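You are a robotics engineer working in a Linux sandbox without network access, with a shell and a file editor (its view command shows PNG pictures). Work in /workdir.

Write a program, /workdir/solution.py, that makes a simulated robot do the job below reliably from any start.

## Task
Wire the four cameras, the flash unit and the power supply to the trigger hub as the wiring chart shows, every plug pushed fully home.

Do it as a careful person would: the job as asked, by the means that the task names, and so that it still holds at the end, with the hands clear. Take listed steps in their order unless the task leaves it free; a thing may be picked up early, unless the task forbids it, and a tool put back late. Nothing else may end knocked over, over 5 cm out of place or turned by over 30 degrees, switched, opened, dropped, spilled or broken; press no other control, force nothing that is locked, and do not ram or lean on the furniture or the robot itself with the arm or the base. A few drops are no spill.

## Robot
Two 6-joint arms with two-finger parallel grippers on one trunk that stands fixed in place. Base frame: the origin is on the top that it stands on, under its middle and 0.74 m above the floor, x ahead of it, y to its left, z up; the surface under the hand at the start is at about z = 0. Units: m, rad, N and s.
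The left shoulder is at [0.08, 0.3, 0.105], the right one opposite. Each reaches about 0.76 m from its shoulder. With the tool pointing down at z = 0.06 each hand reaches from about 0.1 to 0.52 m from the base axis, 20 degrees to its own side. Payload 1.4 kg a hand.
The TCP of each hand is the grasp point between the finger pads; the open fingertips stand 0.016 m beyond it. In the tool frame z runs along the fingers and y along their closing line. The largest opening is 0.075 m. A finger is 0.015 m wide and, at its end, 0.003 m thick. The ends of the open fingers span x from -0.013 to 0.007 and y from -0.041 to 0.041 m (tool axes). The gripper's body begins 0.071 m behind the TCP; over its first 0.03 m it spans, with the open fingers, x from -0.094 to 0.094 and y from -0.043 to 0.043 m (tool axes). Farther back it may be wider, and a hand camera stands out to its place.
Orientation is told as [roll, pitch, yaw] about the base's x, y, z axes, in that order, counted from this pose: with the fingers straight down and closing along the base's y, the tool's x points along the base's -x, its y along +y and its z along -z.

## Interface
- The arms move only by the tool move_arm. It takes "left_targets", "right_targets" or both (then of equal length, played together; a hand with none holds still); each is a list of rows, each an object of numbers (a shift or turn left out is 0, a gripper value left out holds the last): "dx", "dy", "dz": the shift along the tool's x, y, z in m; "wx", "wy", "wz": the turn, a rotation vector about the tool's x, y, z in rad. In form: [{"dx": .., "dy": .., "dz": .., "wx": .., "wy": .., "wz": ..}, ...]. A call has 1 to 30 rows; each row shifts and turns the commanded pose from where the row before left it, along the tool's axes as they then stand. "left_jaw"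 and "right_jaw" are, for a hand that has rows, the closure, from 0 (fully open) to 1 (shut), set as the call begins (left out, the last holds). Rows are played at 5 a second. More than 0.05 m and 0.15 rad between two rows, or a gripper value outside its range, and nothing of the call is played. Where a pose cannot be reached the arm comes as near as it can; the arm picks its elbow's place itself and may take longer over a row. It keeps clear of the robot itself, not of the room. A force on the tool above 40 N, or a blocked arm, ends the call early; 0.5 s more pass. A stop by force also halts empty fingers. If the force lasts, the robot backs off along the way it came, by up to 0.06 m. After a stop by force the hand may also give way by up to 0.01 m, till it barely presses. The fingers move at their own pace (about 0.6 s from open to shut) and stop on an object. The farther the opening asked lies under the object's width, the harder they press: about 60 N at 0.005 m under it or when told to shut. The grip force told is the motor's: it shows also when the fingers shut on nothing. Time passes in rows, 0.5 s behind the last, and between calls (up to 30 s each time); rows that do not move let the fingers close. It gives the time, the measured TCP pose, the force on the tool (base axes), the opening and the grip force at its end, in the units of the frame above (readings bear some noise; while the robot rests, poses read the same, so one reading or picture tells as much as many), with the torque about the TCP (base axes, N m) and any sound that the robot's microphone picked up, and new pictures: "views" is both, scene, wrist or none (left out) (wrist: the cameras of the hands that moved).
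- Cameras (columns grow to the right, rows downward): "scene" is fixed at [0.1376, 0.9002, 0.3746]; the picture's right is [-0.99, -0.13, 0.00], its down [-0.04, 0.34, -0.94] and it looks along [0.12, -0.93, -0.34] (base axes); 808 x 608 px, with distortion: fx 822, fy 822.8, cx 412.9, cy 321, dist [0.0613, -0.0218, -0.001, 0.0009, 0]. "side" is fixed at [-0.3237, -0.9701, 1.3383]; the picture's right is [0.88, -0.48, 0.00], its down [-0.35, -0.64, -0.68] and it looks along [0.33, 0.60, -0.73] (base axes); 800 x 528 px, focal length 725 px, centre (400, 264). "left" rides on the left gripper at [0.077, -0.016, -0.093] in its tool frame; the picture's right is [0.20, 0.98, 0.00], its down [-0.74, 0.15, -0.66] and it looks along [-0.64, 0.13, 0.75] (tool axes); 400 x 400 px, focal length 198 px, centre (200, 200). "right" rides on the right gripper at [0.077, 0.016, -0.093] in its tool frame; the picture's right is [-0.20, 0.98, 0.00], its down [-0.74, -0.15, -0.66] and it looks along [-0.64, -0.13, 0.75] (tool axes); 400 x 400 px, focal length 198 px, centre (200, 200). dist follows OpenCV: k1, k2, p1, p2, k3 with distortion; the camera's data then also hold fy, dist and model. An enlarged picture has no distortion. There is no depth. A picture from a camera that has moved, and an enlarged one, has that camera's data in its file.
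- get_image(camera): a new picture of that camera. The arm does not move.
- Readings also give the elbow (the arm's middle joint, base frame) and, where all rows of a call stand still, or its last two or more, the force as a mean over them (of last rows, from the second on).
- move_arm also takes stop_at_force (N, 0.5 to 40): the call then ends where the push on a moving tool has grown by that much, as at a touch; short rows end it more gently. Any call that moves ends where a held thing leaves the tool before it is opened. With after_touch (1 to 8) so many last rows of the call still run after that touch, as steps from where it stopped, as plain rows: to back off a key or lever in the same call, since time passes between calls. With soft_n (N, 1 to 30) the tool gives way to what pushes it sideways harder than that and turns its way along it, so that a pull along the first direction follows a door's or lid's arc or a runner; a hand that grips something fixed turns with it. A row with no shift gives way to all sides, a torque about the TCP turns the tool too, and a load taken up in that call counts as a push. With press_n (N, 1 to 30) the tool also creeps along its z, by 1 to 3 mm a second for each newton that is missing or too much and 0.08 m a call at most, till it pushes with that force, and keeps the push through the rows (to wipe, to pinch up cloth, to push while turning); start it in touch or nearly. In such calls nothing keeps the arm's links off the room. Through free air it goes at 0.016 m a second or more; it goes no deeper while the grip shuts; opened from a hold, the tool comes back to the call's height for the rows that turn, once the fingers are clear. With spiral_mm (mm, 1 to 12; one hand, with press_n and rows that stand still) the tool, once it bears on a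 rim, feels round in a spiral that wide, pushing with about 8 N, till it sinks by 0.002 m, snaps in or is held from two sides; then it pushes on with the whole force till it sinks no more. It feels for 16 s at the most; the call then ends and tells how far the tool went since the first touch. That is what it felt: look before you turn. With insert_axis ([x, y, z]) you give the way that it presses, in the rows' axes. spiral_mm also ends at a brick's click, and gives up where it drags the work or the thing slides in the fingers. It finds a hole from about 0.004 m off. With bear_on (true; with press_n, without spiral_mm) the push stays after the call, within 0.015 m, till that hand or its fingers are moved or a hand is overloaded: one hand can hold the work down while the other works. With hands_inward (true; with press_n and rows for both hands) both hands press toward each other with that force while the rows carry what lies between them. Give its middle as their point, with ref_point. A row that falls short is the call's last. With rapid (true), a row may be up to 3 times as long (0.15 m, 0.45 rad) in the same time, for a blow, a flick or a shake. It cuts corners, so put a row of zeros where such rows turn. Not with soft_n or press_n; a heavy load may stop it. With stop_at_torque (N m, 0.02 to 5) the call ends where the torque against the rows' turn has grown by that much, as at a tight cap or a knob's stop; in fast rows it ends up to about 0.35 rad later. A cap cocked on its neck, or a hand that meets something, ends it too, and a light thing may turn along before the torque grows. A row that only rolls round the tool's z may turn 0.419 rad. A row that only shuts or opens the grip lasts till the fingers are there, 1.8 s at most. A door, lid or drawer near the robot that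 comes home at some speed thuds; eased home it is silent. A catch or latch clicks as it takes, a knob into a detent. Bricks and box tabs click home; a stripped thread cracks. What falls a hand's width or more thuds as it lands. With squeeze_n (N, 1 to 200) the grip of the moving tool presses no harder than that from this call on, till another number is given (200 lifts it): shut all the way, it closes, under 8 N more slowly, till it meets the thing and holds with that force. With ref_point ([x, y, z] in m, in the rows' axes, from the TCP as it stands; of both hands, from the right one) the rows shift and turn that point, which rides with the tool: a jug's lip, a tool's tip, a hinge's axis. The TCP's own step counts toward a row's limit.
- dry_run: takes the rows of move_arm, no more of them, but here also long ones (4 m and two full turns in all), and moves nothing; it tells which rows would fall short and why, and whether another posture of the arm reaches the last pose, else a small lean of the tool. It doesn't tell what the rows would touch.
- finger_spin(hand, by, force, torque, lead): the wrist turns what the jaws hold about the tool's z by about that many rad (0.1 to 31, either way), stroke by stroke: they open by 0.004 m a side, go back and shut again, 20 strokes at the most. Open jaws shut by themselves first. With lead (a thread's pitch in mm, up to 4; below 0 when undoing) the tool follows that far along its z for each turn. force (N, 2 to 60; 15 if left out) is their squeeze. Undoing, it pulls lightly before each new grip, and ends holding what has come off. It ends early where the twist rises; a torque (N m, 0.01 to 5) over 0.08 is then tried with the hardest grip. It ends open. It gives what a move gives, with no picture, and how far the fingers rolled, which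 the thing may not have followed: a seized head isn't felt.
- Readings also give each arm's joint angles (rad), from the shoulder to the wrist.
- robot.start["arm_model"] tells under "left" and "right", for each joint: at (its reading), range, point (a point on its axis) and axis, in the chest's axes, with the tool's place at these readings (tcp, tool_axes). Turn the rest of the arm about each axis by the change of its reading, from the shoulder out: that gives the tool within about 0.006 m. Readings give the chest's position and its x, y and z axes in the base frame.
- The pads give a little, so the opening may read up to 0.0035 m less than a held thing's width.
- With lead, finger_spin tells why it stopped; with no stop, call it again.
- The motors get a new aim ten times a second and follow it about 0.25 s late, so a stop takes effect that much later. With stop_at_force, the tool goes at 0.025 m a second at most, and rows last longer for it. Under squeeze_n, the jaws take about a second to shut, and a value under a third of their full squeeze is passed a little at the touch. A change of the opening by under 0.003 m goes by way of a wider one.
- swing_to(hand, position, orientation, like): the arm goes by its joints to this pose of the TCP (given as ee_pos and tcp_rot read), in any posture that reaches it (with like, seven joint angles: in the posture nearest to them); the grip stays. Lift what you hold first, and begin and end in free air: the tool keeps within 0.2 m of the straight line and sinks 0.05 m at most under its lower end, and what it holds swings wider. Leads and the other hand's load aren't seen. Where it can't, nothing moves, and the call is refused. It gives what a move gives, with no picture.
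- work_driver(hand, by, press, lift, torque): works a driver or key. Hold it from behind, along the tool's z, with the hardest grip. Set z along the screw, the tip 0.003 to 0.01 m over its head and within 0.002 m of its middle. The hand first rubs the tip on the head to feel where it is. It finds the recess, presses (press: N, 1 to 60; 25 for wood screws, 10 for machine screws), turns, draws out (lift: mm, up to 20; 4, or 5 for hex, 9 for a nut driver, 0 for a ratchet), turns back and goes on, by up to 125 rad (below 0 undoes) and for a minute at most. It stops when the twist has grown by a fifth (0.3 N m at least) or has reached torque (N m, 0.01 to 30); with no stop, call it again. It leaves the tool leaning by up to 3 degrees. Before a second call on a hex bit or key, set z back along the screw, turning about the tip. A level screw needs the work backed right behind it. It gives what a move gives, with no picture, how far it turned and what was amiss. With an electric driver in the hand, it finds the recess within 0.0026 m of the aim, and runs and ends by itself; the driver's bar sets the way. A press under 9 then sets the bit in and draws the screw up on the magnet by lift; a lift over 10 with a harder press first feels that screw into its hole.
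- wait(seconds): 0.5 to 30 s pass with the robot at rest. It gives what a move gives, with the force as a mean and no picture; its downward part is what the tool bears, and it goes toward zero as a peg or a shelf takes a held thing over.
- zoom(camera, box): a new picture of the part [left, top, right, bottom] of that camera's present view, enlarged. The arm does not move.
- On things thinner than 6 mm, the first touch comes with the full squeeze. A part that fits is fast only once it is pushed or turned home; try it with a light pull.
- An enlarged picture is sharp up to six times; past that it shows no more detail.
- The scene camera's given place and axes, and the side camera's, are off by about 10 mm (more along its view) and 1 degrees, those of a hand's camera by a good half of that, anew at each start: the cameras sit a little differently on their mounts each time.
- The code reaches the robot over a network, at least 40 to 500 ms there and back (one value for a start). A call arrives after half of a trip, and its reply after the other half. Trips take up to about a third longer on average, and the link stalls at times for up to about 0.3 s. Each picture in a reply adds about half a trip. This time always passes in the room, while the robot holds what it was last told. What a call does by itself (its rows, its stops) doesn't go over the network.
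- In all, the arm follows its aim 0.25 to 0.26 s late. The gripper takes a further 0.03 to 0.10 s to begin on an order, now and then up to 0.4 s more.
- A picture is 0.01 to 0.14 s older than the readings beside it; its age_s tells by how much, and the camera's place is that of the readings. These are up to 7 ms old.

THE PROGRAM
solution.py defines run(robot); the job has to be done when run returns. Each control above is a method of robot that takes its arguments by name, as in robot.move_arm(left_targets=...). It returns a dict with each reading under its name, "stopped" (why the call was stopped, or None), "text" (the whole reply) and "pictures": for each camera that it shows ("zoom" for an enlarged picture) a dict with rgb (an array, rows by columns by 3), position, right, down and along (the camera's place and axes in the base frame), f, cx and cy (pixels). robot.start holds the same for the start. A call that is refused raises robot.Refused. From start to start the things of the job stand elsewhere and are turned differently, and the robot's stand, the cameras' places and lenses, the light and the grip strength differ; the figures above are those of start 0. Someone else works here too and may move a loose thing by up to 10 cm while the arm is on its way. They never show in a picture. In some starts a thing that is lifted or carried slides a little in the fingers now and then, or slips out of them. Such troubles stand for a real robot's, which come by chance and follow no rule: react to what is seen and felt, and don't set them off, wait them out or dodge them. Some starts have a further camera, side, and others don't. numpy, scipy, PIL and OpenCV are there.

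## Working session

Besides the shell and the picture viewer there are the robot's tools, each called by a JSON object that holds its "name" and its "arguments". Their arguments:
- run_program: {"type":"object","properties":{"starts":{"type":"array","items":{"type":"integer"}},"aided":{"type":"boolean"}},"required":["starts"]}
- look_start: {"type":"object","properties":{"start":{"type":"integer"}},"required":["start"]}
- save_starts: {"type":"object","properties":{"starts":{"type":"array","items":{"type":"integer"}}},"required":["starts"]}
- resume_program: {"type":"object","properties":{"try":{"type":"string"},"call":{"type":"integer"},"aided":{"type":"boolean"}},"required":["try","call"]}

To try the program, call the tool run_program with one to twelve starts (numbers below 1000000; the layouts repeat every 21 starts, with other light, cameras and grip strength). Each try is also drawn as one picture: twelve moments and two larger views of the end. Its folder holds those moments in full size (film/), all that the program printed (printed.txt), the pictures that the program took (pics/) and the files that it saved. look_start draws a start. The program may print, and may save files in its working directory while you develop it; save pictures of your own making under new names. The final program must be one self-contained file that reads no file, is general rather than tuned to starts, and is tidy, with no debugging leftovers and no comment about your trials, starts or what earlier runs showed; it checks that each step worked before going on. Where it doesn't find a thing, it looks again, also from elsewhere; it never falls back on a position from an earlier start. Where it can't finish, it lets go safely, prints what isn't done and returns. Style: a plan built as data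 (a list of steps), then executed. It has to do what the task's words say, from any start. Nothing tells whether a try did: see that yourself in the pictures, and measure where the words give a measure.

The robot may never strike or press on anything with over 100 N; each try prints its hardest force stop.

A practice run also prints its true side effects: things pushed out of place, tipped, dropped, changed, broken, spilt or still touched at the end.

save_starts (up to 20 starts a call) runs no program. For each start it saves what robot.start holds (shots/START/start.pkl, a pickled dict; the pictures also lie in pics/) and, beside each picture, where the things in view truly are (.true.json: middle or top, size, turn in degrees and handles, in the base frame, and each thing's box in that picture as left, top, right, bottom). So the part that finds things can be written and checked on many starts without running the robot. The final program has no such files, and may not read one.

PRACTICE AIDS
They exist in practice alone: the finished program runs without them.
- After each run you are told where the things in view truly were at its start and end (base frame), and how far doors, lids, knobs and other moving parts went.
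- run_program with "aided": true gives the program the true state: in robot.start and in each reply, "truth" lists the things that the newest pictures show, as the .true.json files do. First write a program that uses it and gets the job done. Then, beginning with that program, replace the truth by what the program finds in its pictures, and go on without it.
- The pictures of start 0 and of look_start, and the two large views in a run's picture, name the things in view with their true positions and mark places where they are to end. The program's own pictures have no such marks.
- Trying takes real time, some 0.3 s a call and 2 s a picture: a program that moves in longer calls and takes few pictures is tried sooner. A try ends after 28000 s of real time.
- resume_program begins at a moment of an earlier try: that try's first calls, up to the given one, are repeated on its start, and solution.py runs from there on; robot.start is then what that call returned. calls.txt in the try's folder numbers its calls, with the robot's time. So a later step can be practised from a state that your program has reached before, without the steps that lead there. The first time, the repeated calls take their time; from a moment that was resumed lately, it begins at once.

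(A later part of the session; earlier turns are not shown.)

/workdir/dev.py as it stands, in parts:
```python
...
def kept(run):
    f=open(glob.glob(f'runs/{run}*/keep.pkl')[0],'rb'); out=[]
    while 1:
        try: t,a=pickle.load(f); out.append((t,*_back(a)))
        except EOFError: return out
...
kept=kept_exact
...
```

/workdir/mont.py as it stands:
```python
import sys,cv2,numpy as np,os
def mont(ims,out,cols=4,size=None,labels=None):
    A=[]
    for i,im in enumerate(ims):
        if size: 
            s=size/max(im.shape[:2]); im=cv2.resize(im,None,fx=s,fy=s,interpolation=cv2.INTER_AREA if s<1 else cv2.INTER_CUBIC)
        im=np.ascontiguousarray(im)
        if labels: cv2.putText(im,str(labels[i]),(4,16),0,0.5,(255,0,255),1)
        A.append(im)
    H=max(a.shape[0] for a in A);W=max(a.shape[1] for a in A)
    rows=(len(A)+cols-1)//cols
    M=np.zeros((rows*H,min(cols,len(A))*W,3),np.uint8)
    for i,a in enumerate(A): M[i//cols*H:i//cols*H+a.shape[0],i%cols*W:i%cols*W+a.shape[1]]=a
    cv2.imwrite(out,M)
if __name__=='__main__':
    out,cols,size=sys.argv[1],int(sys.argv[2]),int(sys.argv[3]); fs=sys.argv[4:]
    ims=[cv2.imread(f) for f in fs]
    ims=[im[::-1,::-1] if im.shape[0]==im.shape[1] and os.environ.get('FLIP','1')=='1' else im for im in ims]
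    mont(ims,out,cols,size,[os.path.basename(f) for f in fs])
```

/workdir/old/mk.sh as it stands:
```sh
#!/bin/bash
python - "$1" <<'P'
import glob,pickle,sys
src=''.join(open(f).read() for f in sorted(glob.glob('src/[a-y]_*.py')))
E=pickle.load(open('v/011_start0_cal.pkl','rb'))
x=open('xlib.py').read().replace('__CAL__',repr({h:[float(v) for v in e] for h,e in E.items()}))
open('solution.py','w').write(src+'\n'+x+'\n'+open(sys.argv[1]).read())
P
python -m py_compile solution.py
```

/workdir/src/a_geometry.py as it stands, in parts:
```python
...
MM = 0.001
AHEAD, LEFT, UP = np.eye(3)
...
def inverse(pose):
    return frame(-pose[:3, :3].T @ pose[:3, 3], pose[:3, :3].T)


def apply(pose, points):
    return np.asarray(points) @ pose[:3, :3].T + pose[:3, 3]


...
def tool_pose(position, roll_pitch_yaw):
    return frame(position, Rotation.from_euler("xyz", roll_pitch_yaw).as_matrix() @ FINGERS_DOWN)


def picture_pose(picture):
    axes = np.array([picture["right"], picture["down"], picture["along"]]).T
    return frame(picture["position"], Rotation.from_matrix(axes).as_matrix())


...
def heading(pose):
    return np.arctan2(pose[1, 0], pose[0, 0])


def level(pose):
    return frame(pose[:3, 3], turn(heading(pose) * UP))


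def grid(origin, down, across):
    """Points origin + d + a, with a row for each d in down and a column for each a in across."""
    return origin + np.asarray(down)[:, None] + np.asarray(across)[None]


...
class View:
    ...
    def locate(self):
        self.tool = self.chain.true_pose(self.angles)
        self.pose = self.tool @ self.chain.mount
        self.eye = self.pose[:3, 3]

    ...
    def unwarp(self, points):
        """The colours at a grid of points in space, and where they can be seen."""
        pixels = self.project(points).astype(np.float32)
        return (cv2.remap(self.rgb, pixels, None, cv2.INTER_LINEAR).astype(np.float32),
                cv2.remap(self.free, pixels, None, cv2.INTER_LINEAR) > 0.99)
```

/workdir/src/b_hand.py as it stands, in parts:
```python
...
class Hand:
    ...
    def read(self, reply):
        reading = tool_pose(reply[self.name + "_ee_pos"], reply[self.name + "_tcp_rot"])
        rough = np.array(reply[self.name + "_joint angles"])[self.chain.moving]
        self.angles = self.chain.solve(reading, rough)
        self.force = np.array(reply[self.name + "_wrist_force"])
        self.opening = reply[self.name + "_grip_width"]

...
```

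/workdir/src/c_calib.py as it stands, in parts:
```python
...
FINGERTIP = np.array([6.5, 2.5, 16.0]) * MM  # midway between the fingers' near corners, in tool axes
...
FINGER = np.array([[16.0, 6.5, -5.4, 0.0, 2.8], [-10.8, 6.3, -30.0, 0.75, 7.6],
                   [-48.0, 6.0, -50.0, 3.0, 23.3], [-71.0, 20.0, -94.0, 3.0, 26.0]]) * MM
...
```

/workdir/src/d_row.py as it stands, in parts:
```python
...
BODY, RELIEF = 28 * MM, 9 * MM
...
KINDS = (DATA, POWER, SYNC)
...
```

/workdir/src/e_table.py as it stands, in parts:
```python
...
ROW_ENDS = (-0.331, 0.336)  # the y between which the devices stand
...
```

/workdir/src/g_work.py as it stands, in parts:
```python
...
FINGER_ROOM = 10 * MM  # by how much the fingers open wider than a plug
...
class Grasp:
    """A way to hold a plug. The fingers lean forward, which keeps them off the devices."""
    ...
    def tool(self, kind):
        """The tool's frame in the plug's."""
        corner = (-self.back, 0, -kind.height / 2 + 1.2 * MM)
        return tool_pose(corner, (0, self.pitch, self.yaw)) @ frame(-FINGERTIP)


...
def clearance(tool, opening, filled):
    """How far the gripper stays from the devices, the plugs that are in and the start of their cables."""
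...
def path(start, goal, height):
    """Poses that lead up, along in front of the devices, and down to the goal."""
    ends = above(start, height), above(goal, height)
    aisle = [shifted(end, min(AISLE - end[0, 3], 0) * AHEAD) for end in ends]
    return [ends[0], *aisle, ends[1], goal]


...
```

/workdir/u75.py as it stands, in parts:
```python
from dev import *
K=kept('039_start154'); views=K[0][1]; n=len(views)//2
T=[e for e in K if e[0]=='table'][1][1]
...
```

View /workdir/v/a.png

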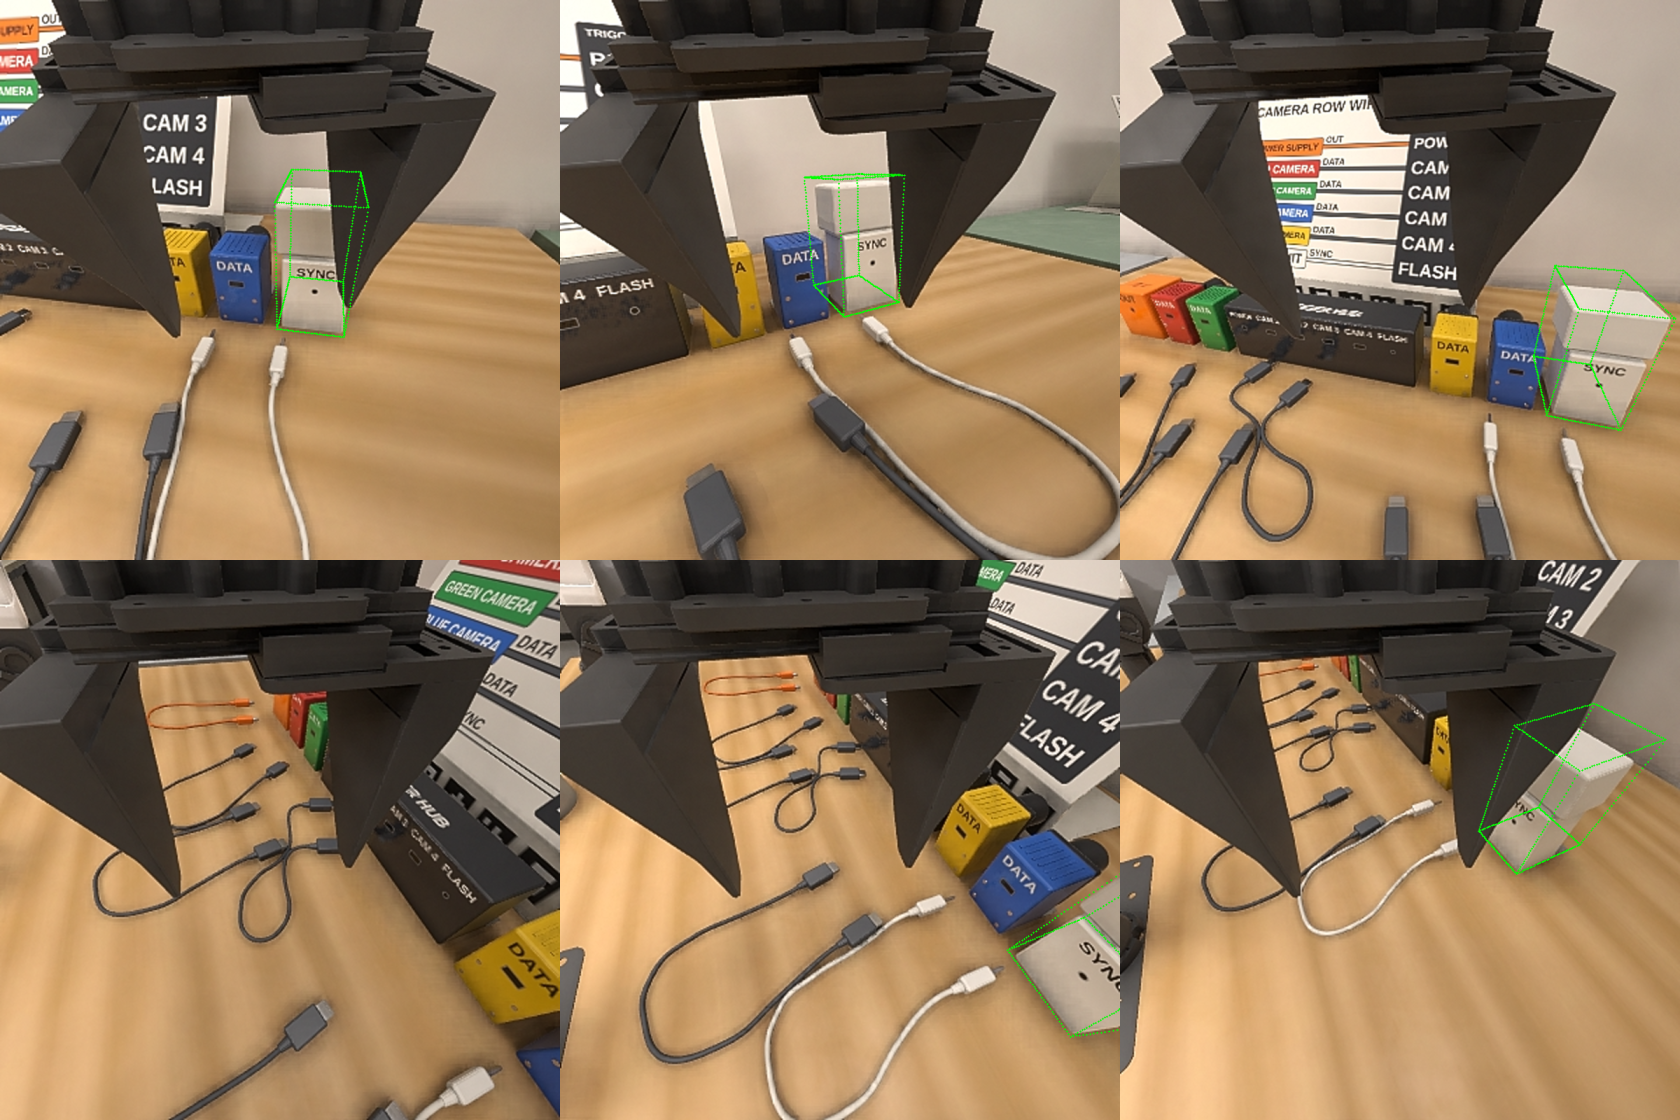

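```bash
cd /workdir && sed -n 1,26p src/c_calib.py; cat > u76.py <<'EOF'
from dev import *
res=[]
for s in (0,):
  st=pickle.load(open(f'shots/{s}/start.pkl','rb'))
  for cam in ('scene','side'):
    if cam not in st['pictures']: continue
    p=st['pictures'][cam]; P=picture_pose(p); k=3
    for h in ('left','right'):
        T=tool_pose(st[h+'_ee_pos'],st[h+'_tcp_rot'])
        def pr(X):
            L=apply(inverse(P),apply(T,X)); return L[:,:2]/L[:,2:]*p['f']+(p['cx'],p['cy'])
        im=cv2.resize(p['rgb'][...,::-1],None,fx=k,fy=k,interpolation=cv2.INTER_CUBIC).copy()
        for (a_,b_),col in (((0.094,0.043),(0,255,0)),((0.043,0.094),(255,0,255))):
            C=np.array(list(itertools.product((-a_,a_),(-b_,b_),(-0.071,-0.101))))
            for a,b in itertools.combinations(range(8),2):
                if (C[a]!=C[b]).sum()==1:
                    u=(pr(C[[a,b]])*k).astype(int); cv2.line(im,tuple(u[0]),tuple(u[1]),col,1)
        c=(pr(np.array([[0,0,-0.07]]))[0]*k).astype(int); d=int(0.14*p['f']/np.linalg.norm(T[:3,3]-P[:3,3])*k)
        im=cv2.copyMakeBorder(im,d,d,d,d,0); crop=im[c[1]:c[1]+2*d,c[0]:c[0]+2*d]
        res.append((255*(cv2.resize(crop,(620,620),interpolation=cv2.INTER_AREA)/255)**0.6).astype(np.uint8))
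mont(res,'v/a.png',2)
EOF
rm -f v/a.png; python u76.py
```

```text
# ---------------------------------------------------------------- calibration

FINGERTIP = np.array([6.5, 2.5, 16.0]) * MM  # midway between the fingers' near corners, in tool axes
# Sections of a finger: z, its near and far x, and its inner and outer y from the opening's edge.
FINGER = np.array([[16.0, 6.5, -5.4, 0.0, 2.8], [-10.8, 6.3, -30.0, 0.75, 7.6],
                   [-48.0, 6.0, -50.0, 3.0, 23.3], [-71.0, 20.0, -94.0, 3.0, 26.0]]) * MM
ERROR_SPREAD = np.array([0.025, 0.015, 0.015, 0.05, 0.04, 0.06] + [0.006] * 3 + [0.01] * 3 + [0.003] * 3)


def gripper_silhouette(views):
    """What stays dark in all these equally framed views, which is the gripper."""
    brightest = np.max([view.rgb.max(axis=2) for view in views], axis=0)
    level, _ = cv2.threshold(brightest, 0, 255, cv2.THRESH_OTSU)
    labels, _ = ndimage.label(brightest < level)
    return ndimage.binary_fill_holes(np.isin(labels, labels[-1][labels[-1] > 0]))


def mask_gripper(view, model):
    """Mark the gripper in a view, after a full view of the same camera in which it is marked."""
    scale = model.focal / view.focal
    warp = np.c_[scale * np.eye(2), model.centre - scale * view.centre]
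    view.free = cv2.warpAffine(model.free, warp, view.free.shape, borderMode=cv2.BORDER_REPLICATE,
                               flags=cv2.INTER_LINEAR | cv2.WARP_INVERSE_MAP)
    return view
```

View /workdir/v/a.png

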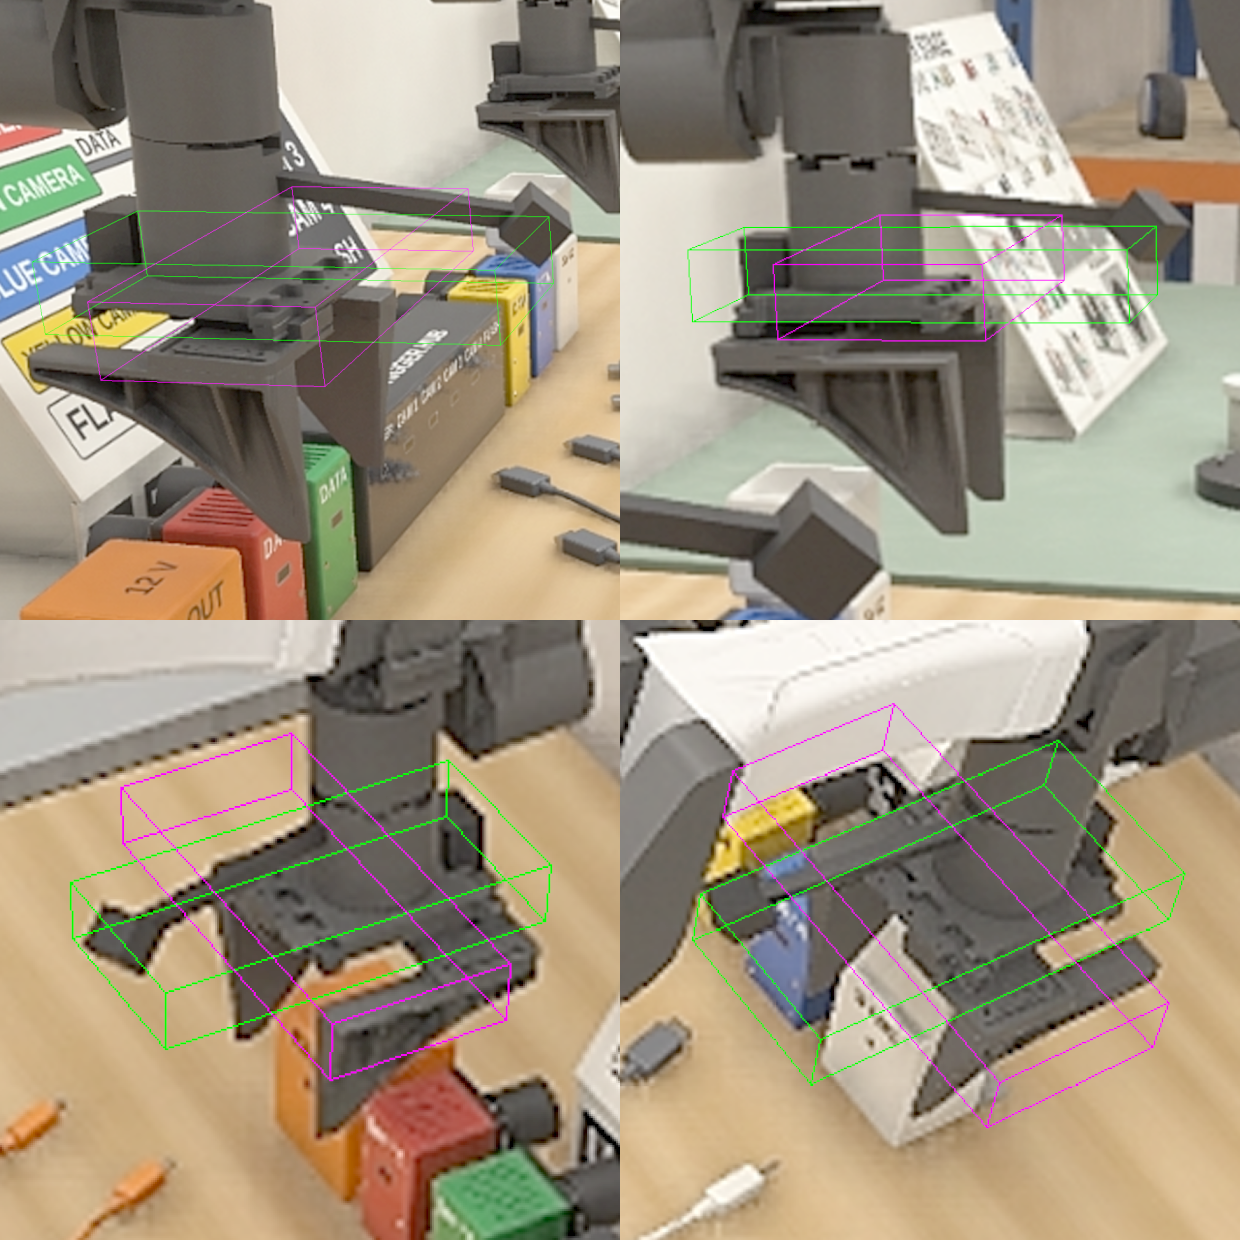

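```bash
cd /workdir && cat > u77.py <<'EOF'
from dev import *
res=[]
for s in (0,3,5,9):
    st=pickle.load(open(f'shots/{s}/start.pkl','rb'))
    p=st['pictures']['scene']; P=picture_pose(p); h='left'
    T=tool_pose(st[h+'_ee_pos'],st[h+'_tcp_rot'])
    xs=np.arange(-0.125,0.045,0.00022); zs=np.arange(-0.11,0.04,0.00022)
    G=grid(np.array([0,0.052,0]),np.outer(zs,UP),np.outer(xs,AHEAD))
    L=apply(inverse(P),apply(T,G)); u=(L[...,:2]/L[...,2:]*p['f']+(p['cx'],p['cy'])).astype(np.float32)
    im=cv2.remap(np.ascontiguousarray(p['rgb'][...,::-1]),u,None,cv2.INTER_CUBIC); im=(255*(im/255)**0.6).astype(np.uint8)
    px=lambda x,z:(int((x-xs[0])/0.00022),int((z-zs[0])/0.00022))
    for x in np.arange(-0.12,0.045,0.01): cv2.line(im,px(x,zs[0]),px(x,zs[0]+0.004),(0,255,255),1); cv2.putText(im,str(round(x*1000)),px(x-0.003,zs[0]+0.007),0,.35,(0,0,255))
    for z in np.arange(-0.1,0.04,0.01): cv2.line(im,px(xs[0],z),px(xs[0]+0.004,z),(0,255,255),1); cv2.putText(im,str(round(z*1000)),px(xs[0]+0.005,z+0.001),0,.35,(0,0,255))
    poly=[px(f[1],f[0]) for f in FINGER]+[px(f[2],f[0]) for f in FINGER[::-1]]
    cv2.polylines(im,[np.array(poly)],True,(0,255,0),1)
    res.append(im)
cv2.imwrite('v/a.png',np.vstack([np.hstack(res[:2]),np.hstack(res[2:])]))
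EOF
rm -f v/a.png; python u77.py
```

```text
(no output)
```

View /workdir/v/a.png

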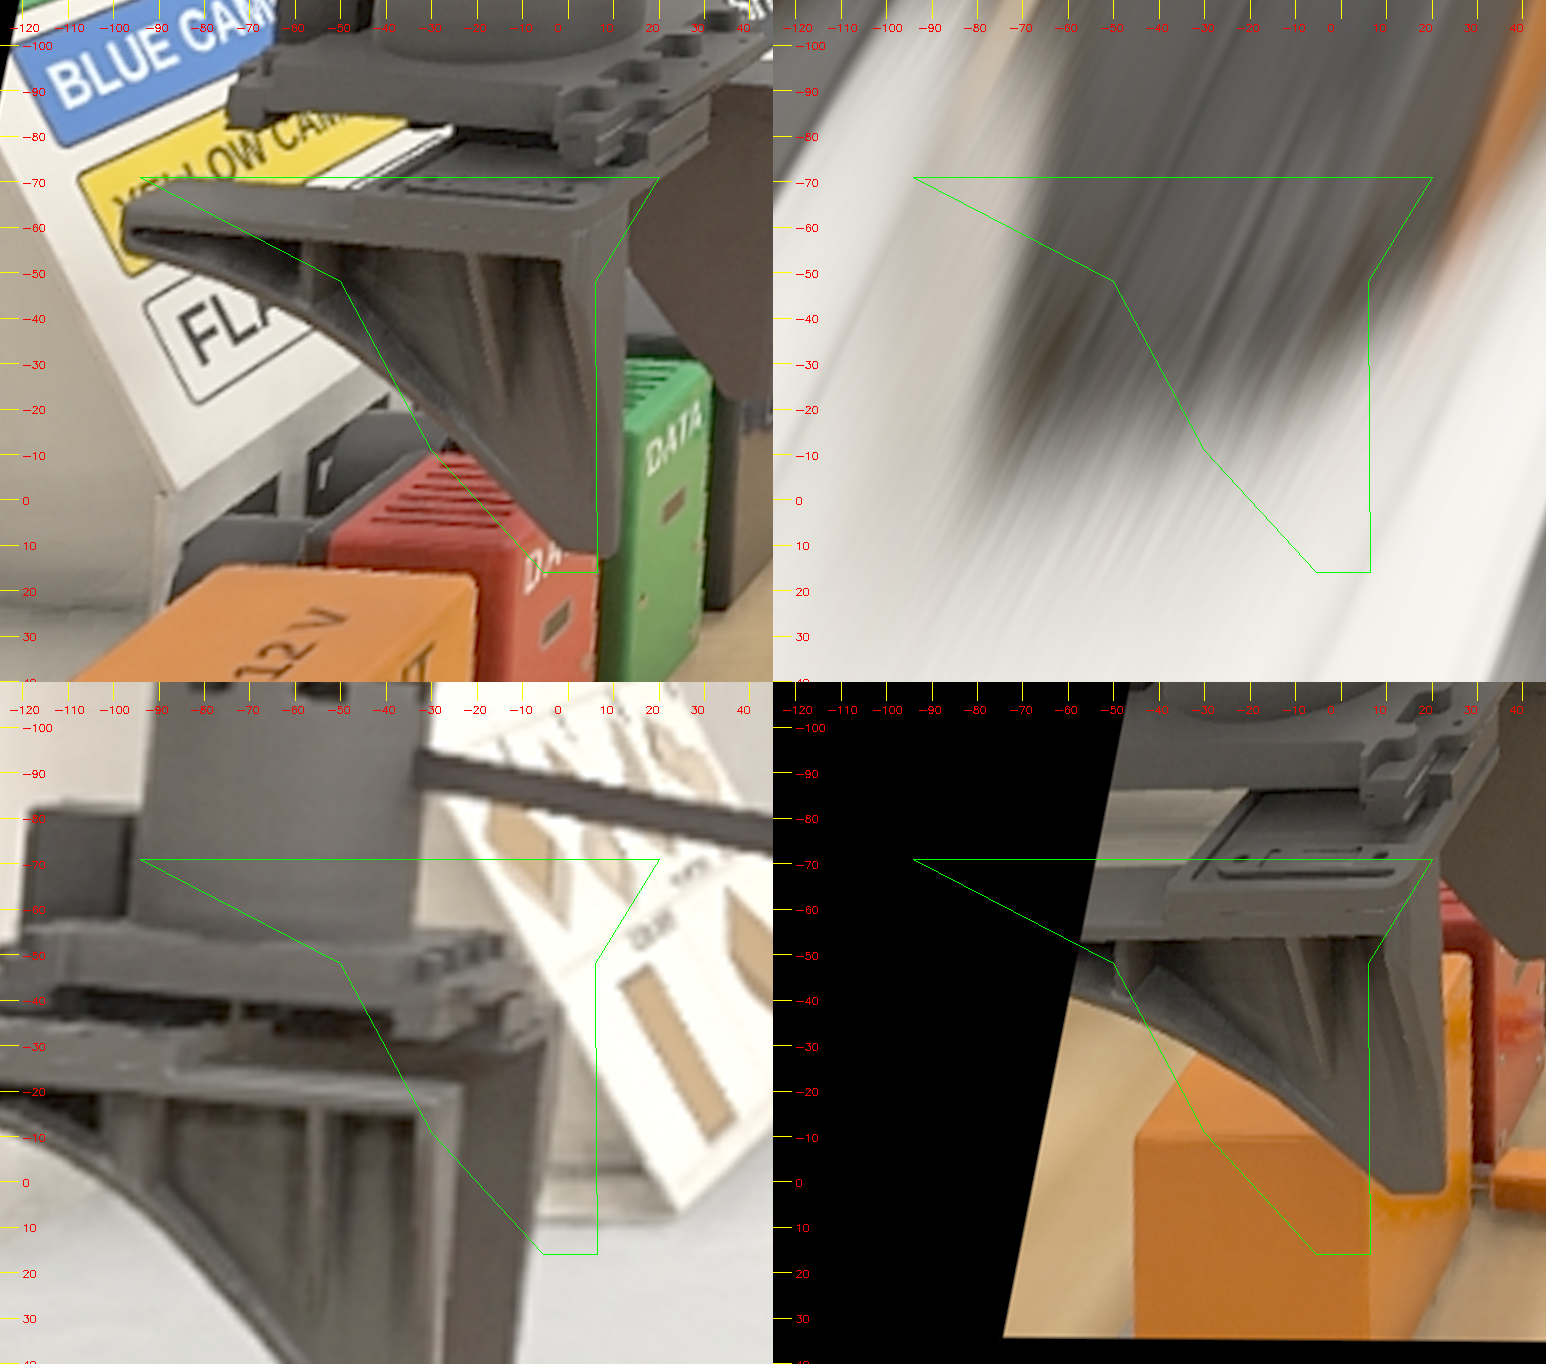

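```bash
cd /workdir && cat > u78.py <<'EOF'
from dev import *
rows=[]
for run in ('039_start154','039_start99'):
    K=kept(run); views=K[0][1]; n=len(views)//2
    T=[e for e in K if e[0]=='table'][1][1]
    for k,v in enumerate(views): v.chain=T[0 if k<n else -1].chain; v.locate()
    V=[v for v in views if v.focal<300]
    ys=np.arange(0.36,-0.36,-0.00045); zs=np.arange(0.14,-0.005,-0.00045)
    G=grid(np.zeros(3),np.outer(zs,UP),np.outer(ys,LEFT))
    for sel in (V[:6]+V[10:16],):
        W=[];C=[]
        for v in sel:
            c,s=v.unwarp(G); d=v.eye-G; W.append(s*(np.abs(d[...,0])/np.linalg.norm(d,axis=2)**2)**8); C.append(c)
        W=np.array(W); im=(np.sum(W[...,None]*np.array(C),0)/(W.sum(0)[...,None]+1e-9))[...,::-1].astype(np.uint8).copy()
        for z in range(60,140,10):
            r=int((0.14-z/1000)/0.00045); im[r,::6]=(0,255,0); cv2.putText(im,str(z),(0,r),0,.35,(0,0,255))
        for y in range(-350,360,50):
            c=int((0.36-y/1000)/0.00045); im[-14:,c]=(0,255,0); cv2.putText(im,str(y),(c+2,len(im)-3),0,.35,(0,0,255))
        rows.append(im)
cv2.imwrite('v/a.png',np.vstack(rows))
EOF
rm -f v/a.png; python u78.py
```

```text
(no output)
```

View /workdir/v/a.png

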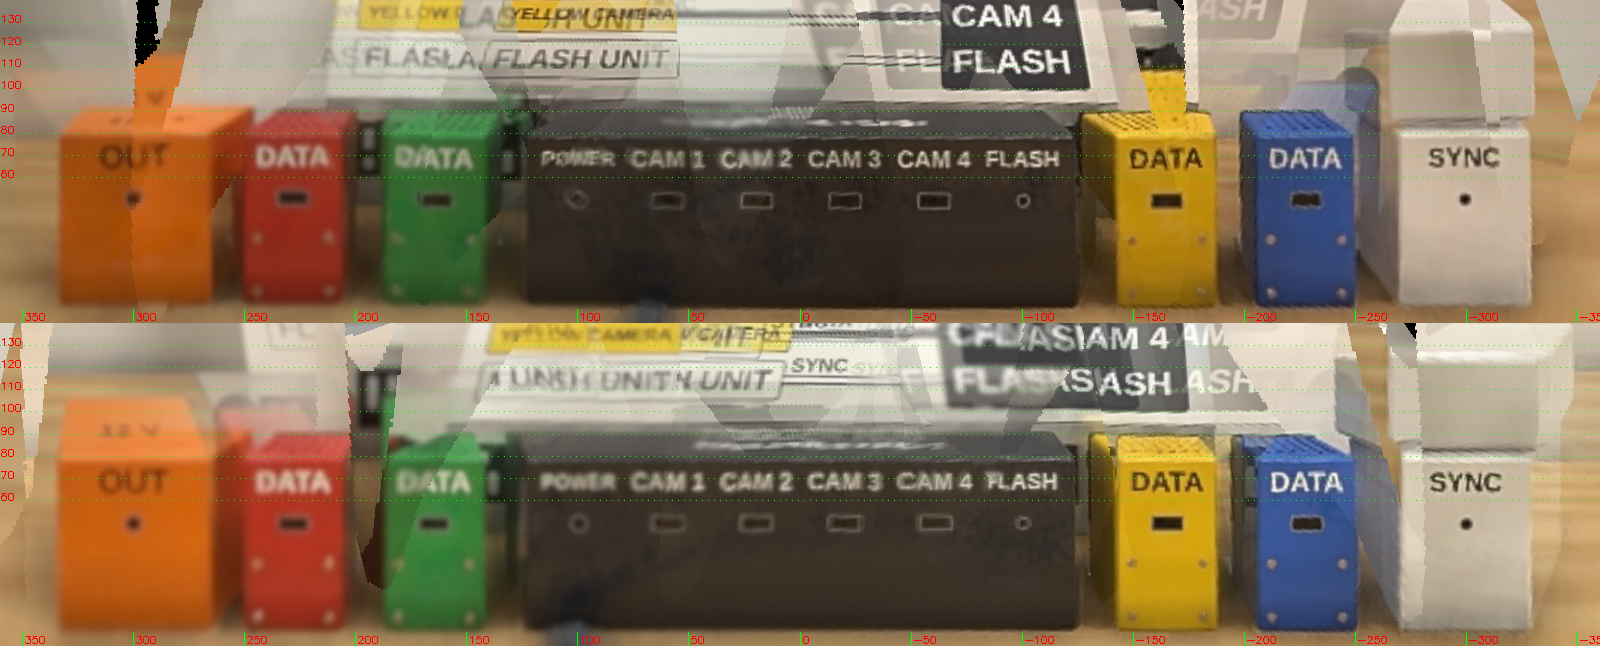

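```bash
cd /workdir && cat > u79.py <<'EOF'
from dev import *
import re
NOSE=np.array([[16.0,6.5,-5.4,0,2.8],[-10.8,6.3,-30,0.75,7.6],[-30,6,-55,2,15],[-42,6,-80,3,20],[-49,6,-98,3,23],[-71,20,-94,3,26]])*MM
def clr(tool,opening,F,boxes):
    S=np.array([[[(x,FINGERTIP[1]+side*(opening/2+y),z) for x in(near,far) for y in(inner,outer)] for z,near,far,inner,outer in F] for side in(-1,1)])
    f=np.linspace(*S[:,:,1::2],9); f=np.linspace(f[:,:,0],f[:,:,1],5); f=np.linspace(f[:,:,:-1],f[:,:,1:],7).reshape(-1,3)
    P=apply(tool,f); return min(np.maximum(l-P,P-h).max(axis=1).min() for l,h in boxes)
B=[((0,ROW_ENDS[0],-1),(0.09,ROW_ENDS[1],0.080)),((0,ROW_ENDS[0],-1),(0.09,-0.266,0.125))]
if not os.path.exists('v/takes.pkl'):
  T=[]
  for d in sorted(glob.glob('runs/03[2-9]_start*')):
    K=[e for e in kept(d[5:]) if e[0] in('hover','lost')]; L=open(d+'/dbg.txt').read().split('\n'); k=-1; cur=None
    for l in L:
        if l.startswith('PLACE'): w=l.split(); g=Grasp(float(w[-2]),0.026); cur=None
        if l.startswith('RELAY'):
            m=re.search(r'(left|right) (\S+) (0\.\d+) (\S+)',l); y=float(m[4]); g=Grasp(float(m[2]),float(m[3]),np.pi if y>3 else y); cur=None
        if l.startswith('   hover'): k+=1; cur=dict(run=d[5:],g=(g.pitch,g.back,g.yaw),kind=K[k][2].name,pose=K[k][3],down=[],stop=False,parted=False); T.append(cur)
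        if cur is None: continue
        if l.startswith('   parted'): cur['parted']=True
        if l.startswith('   down'): cur['down'].append([float(x) for x in re.findall(r'-?\d+\.\d*',l)[:3]])
        if l.startswith('TROUBLE') and not cur['down'] and 'stopped' in l: cur['stop']=True
        if l.startswith('   closed'): cur=None
  pickle.dump(T,open('v/takes.pkl','wb'))
T=pickle.load(open('v/takes.pkl','rb')); KK={k.name:k for k in KINDS}; R=[]
for t in T:
    if not t['down'] and not t['stop']: continue
    kind=KK[t['kind']]; tool=level(t['pose'])@Grasp(*t['g']).tool(kind); o=kind.width+FINGER_ROOM
    R.append((clr(tool,o,NOSE,B)*1000,clearance(tool,o,())*1000,t))
R.sort(key=lambda r:r[0]); print(len(R))
for a,b,t in R[:60]: print(f"{a:5.1f} {b:5.1f}",t['run'],t['kind'],t['g'][:2],round(t['g'][2],1),apply(t['pose'],-BODY/2*AHEAD)[:2]*1000,round(np.degrees(heading(t['pose']))),'P'*t['parted'],'STOP'*t['stop'],t['down'][:1],t['down'][-1:] if len(t['down'])>1 else '')
EOF
python u79.py
```

```text
Traceback (most recent call last):
  File "/workdir/u79.py", line 12, in <module>
    K=[e for e in kept(d[5:]) if e[0] in('hover','lost')]; L=open(d+'/dbg.txt').read().split('\n'); k=-1; cur=None
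                  ~~~~^^^^^^^
  File "/workdir/dev.py", line 64, in kept_exact
    f=open(f'runs/{run}/keep.pkl','rb'); out=[]
FileNotFoundError: [Errno 2] No such file or directory: 'runs/032_start42/keep.pkl'
```

```bash
cd /workdir && sed -i "s#for d in sorted(glob.glob('runs/03\[2-9\]_start\*')):#for d in sorted(os.path.dirname(f) for f in glob.glob('runs/03[2-9]_start*/keep.pkl')):#" u79.py && python u79.py; df -h /workdir | tail -1
```

```text
1065
 -8.8   1.6 039_start118 sync (-0.5, 0.026) 0.0 [ -45.84 -311.59] -12   [[0.7, 1.6, -0.2]] 
 -8.4  -3.3 033_start66 power (-0.5, 0.05) 0.0 [ 12.11 348.12] 1   [[0.4, -1.8, 6.3]] [[-2.0, -1.4, 3.1]]
 -8.0   2.7 039_start154 sync (-0.6, 0.026) 0.0 [ -33.6  -268.13] -42   [[4.9, 4.0, 14.0]] [[6.8, 4.6, 13.0]]
 -7.7  -3.2 035_start87 power (-0.5, 0.05) 0.0 [ 11.45 348.29] 1   [[0.1, -3.5, 9.1]] [[-1.0, -3.3, 7.0]]
 -7.3  -3.3 035_start87 power (-0.5, 0.05) 0.0 [ 11.04 348.68] 1   [[0.0, -2.3, 9.0]] [[-1.6, -1.8, 6.9]]
 -7.3  -3.2 035_start87 power (-0.5, 0.05) 0.0 [ 11.04 348.61] 1   [[-0.0, -3.7, 8.7]] [[-1.5, -2.8, 6.3]]
 -7.2  -3.3 035_start87 power (-0.5, 0.05) 0.0 [ 10.92 348.27] 1   [[-0.1, -2.8, 8.3]] [[-0.9, -3.1, 7.0]]
 -7.0  -3.0 035_start87 power (-0.5, 0.05) 0.0 [ 10.77 348.12] 1   [[0.1, -3.0, 7.7]] [[-1.5, -2.7, 5.8]]
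 -6.9   3.5 039_start154 sync (-0.6, 0.026) 0.0 [ -34.55 -270.  ] -38  STOP [] 
 -6.9   3.8 034_start71 sync (-0.5, 0.026) 0.0 [ -41.2  -273.15] -8   [[-0.5, -0.7, -0.4]] 
 -6.8   4.1 035_start97 sync (-0.5, 0.026) 0.0 [ -46.22 -312.32] -9   [[0.6, 0.9, 0.0]] 
 -6.6   4.3 039_start100 sync (-0.5, 0.026) 0.0 [ -46.73 -308.7 ] -9   [[0.2, 0.2, -0.5]] 
 -6.5   4.2 037_start71 sync (-0.5, 0.026) 0.0 [ -41.62 -273.01] -7   [[0.9, 1.5, 0.6]] 
 -6.5  -1.9 035_start93 power (-0.5, 0.026) 0.0 [-16.9  259.05] -8   [[1.1, -2.8, 6.8]] [[-0.2, -2.3, 4.9]]
 -6.4   4.4 035_start92 sync (-0.5, 0.026) 0.0 [ -41.78 -271.12] -7   [[1.5, 0.4, 0.2]] 
 -6.3   4.6 034_start76 sync (-0.5, 0.026) 0.0 [ -46.96 -311.72] -9   [[1.0, 0.7, 0.3]] 
 -6.0  -2.2 035_start87 power (-0.5, 0.05) 0.0 [  9.68 348.76] 1   [[0.5, -1.6, 6.9]] [[-0.9, -1.3, 5.1]]
 -5.9   3.5 039_start154 sync (-0.6, 0.026) 0.0 [ -34.36 -269.08] -38   [[5.4, 1.8, 13.0]] [[6.1, 5.5, 11.8]]
 -5.7   5.1 038_start71 sync (-0.5, 0.026) 0.0 [ -42.5  -272.33] -7   [[1.2, 1.5, 0.2]] 
 -5.6   5.3 034_start79 sync (-0.5, 0.026) 0.0 [ -47.71 -308.39] -9   [[0.4, 0.3, 0.7]] 
 -5.4  -0.8 033_start72 power (-0.5, 0.026) 0.0 [-17.9  258.48] -8   [[-0.9, -0.4, 1.2]] 
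 -5.1   2.8 034_start78 data (-0.5, 0.026) 0.0 [-23.71  99.85] 14   [[-0.2, 0.2, -0.3]] 
 -4.9   2.4 035_start89 data (-0.5, 0.026) 0.0 [ -30.56 -210.86] -38   [[0.4, -1.3, 0.4]] 
 -4.7   3.3 035_start87 data (-0.5, 0.026) 0.0 [-24.84  32.01] 15   [[-0.1, 0.8, 0.4]] 
 -4.7   7.3 039_start154 sync (-0.5, 0.026) 0.0 [ -44.09 -274.7 ] 0   [[0.6, -0.1, 0.5]] 
 -4.6   7.4 033_start70 sync (-0.5, 0.026) 0.0 [ -44.07 -274.22] 0   [[2.1, -0.7, -0.3]] 
 -4.6   7.4 035_start91 sync (-0.5, 0.026) 0.0 [ -44.18 -274.2 ] 0   [[0.6, -0.6, 0.2]] 
 -4.5   2.9 037_start133 data (-0.5, 0.026) 0.0 [-22.12 150.26] -8   [[-0.2, -0.1, -1.5]] 
 -4.5   1.2 034_start79 power (-0.5, 0.026) 0.0 [-19.04 333.87] -36   [[0.4, -1.6, 1.6]] 
 -4.4   5.6 034_start83 sync (-0.5, 0.026) 0.0 [ -46.34 -312.89] 10   [[1.0, 0.0, 0.7]] 
 -4.0   8.0 037_start133 sync (-0.5, 0.026) 0.0 [ -44.84 -274.74] 0   [[-0.1, 0.2, -0.3]] 
 -3.8   8.1 036_start112 sync (-0.5, 0.026) 0.0 [ -45.23 -274.39] 1   [[1.8, -0.5, 0.6]] 
 -3.4   5.3 034_start81 sync (-0.5, 0.05) 0.0 [ -34.69 -307.55] 30   [[1.4, -0.2, 0.6]] 
 -3.3   8.7 038_start133 sync (-0.5, 0.026) 0.0 [ -45.38 -274.51] 0   [[0.6, 0.1, 0.9]] 
 -3.2   8.8 036_start133 sync (-0.5, 0.026) 0.0 [ -45.5  -275.35] 0   [[0.9, -0.5, 0.1]] 
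 -2.4   5.3 039_start127 data (-0.5, 0.026) 0.0 [-32.26  97.48] -28   [[0.0, -0.1, -0.1]] 
 -2.2   5.2 039_start100 data (-0.5, 0.026) 0.0 [ -31.38 -176.45] -27   [[-0.9, -0.7, 0.8]] 
 -2.2   5.1 034_start76 power (-0.5, 0.026) 0.0 [-30.45 197.14] 28   [[-0.2, 0.2, 0.8]] 
 -1.9   5.8 033_start64 data (-0.5, 0.026) 0.0 [-32.75  97.77] -27   [[-0.4, -0.0, -0.3]] 
 -1.9   6.9 037_start65 data (-0.5, 0.026) 0.0 [-23.48  77.31] -1   [[-0.3, 0.6, 0.1]] 
 -1.8   5.1 039_start124 data (-0.5, 0.026) 0.0 [-23.15 164.98] 5   [[0.1, 1.2, -0.3]] 
 -1.7   3.4 039_start131 data (-0.6, 0.026) 0.0 [ -24.28 -223.7 ] -26   [[0.2, -0.7, 0.3]] 
 -1.7   7.4 036_start114 power (-0.5, 0.026) 0.0 [-26.45 190.09] -8   [[-0.0, -0.7, -0.2]] 
 -1.6   8.4 033_start73 data (-0.5, 0.026) 0.0 [ -28.28 -145.36] 9   [[1.3, 0.4, 0.1]] 
 -1.6   5.7 039_start118 power (-0.5, 0.026) 0.0 [-30.96 197.91] 28   [[1.1, 0.1, 0.3]] 
 -1.6   8.0 035_start93 power (-0.5, 0.026) 0.0 [-27.08 190.49] -8   [[-0.4, 0.1, 0.1]] 
 -1.6   3.1 036_start110 data (-0.6, 0.026) 0.0 [ -23.87 -223.23] -25   [[0.5, -0.1, 0.8]] 
 -1.6   6.5 036_start106 data (-0.5, 0.026) 0.0 [-33.48  97.83] -27   [[1.6, -0.2, 0.7]] 
 -1.5   6.3 033_start66 data (-0.5, 0.026) 0.0 [-22.51 -36.4 ] 0   [[0.9, -1.2, -0.6]] 
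 -1.4   5.9 034_start79 data (-0.5, 0.026) 0.0 [ -32.14 -176.53] -27   [[-0.9, -1.0, -0.3]] 
 -1.3   7.8 033_start72 power (-0.5, 0.026) 0.0 [-26.8  191.12] -8   [[0.5, 0.4, 0.5]] 
 -1.3   6.1 035_start97 power (-0.5, 0.026) 0.0 [-31.47 197.86] 28   [[-0.3, 0.7, 0.1]] 
 -1.2   6.0 033_start66 data (-0.5, 0.026) 0.0 [-24.06  31.44] 5   [[0.4, 0.4, -0.7]] 
 -1.1   6.4 033_start68 data (-0.5, 0.026) 0.0 [ -25.93 -160.59] -8   [[0.2, -0.0, -0.1]] 
 -1.0   9.0 036_start136 data (-0.5, 0.026) 0.0 [ -28.85 -145.82] 9   [[2.2, -1.2, 0.1]] 
 -0.9   9.1 036_start115 data (-0.5, 0.026) 0.0 [ -28.92 -145.83] 9   [[2.5, 1.0, 0.1]] [[1.0, -2.0, 0.3]]
 -0.8   7.9 035_start87 data (-0.5, 0.026) 0.0 [-24.18 -35.27] 0   [[-0.1, 1.0, -0.2]] 
 -0.7  10.9 036_start114 sync (-0.5, 0.05) 0.0 [ -20.27 -345.42] 17   [[1.3, 0.1, 1.6]] 
 -0.5   7.4 036_start108 data (-0.5, 0.026) 0.0 [-23.62 -36.69] 0   [[0.4, -1.0, -0.5]] 
 -0.3   9.0 036_start108 power (-0.5, 0.063) 0.0 [ 11.63 349.28] 1   [[0.5, -0.2, 2.3]] 
/dev/vda        252G   24G   58G  30% /
```

```bash
cd /workdir && ls && wc -l src/*.py && cat mk.sh && diff -rq src old/src_039 && echo same
```

```text
__pycache__
ba0.py
ba1.py
ba2.py
chk.py
dev.py
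e1.py
e2.py
e3.py
e4.py
ed.py
kin.py
lib0.py
lib1.py
maps.py
mk.sh
mont.py
old
ortho.py
p37.py
p38.py
pics
pk.py
runs
shots
sm.sh
solution.py
src
start0
t1.py
t10.py
t11.py
t2.py
t3.py
t4.py
t5.py
t50.py
t6.py
t7.py
t8.py
t9.py
u1.py
u10.py
u11.py
u12.py
u13.py
u14.py
u15.py
u16.py
u17.py
u18.py
u19.py
u2.py
u20.py
u21.py
u22.py
u23.py
u24.py
u25.py
u26.py
u27.py
u28.py
u29.py
u3.py
u30.py
u31.py
u32.py
u33.py
u34.py
u35.py
u36.py
u37.py
u38.py
u39.py
u4.py
u40.py
u41.py
u42.py
u43.py
u44.py
u45.py
u46.py
u47.py
u48.py
u49.py
u5.py
u50.py
u51.py
u6.py
u60.py
u61.py
u62.py
u63.py
u64.py
u65.py
u66.py
u67.py
u68.py
u69.py
u7.py
u70.py
u71.py
u72.py
u73.py
u74.py
u75.py
u76.py
u77.py
u78.py
u79.py
u8.py
u9.py
v
x1.py
x2.py
x3.py
x4.py
x5.py
x6.py
x7.py
x8.py
xdev.py
xhook.py
xlib.py
  217 src/a_geometry.py
  157 src/b_hand.py
  156 src/c_calib.py
  179 src/d_row.py
  160 src/e_table.py
  125 src/f_plug.py
  406 src/g_work.py
  532 src/h_job.py
 1932 total
#!/bin/bash
cd /workdir
if [ "$1" = final ]; then cat src/[a-y]_*.py | grep -v '#DBG$' > solution.py; else cat src/[a-y]_*.py xdev.py $1 > solution.py; fi
python -m py_compile solution.py
same
```

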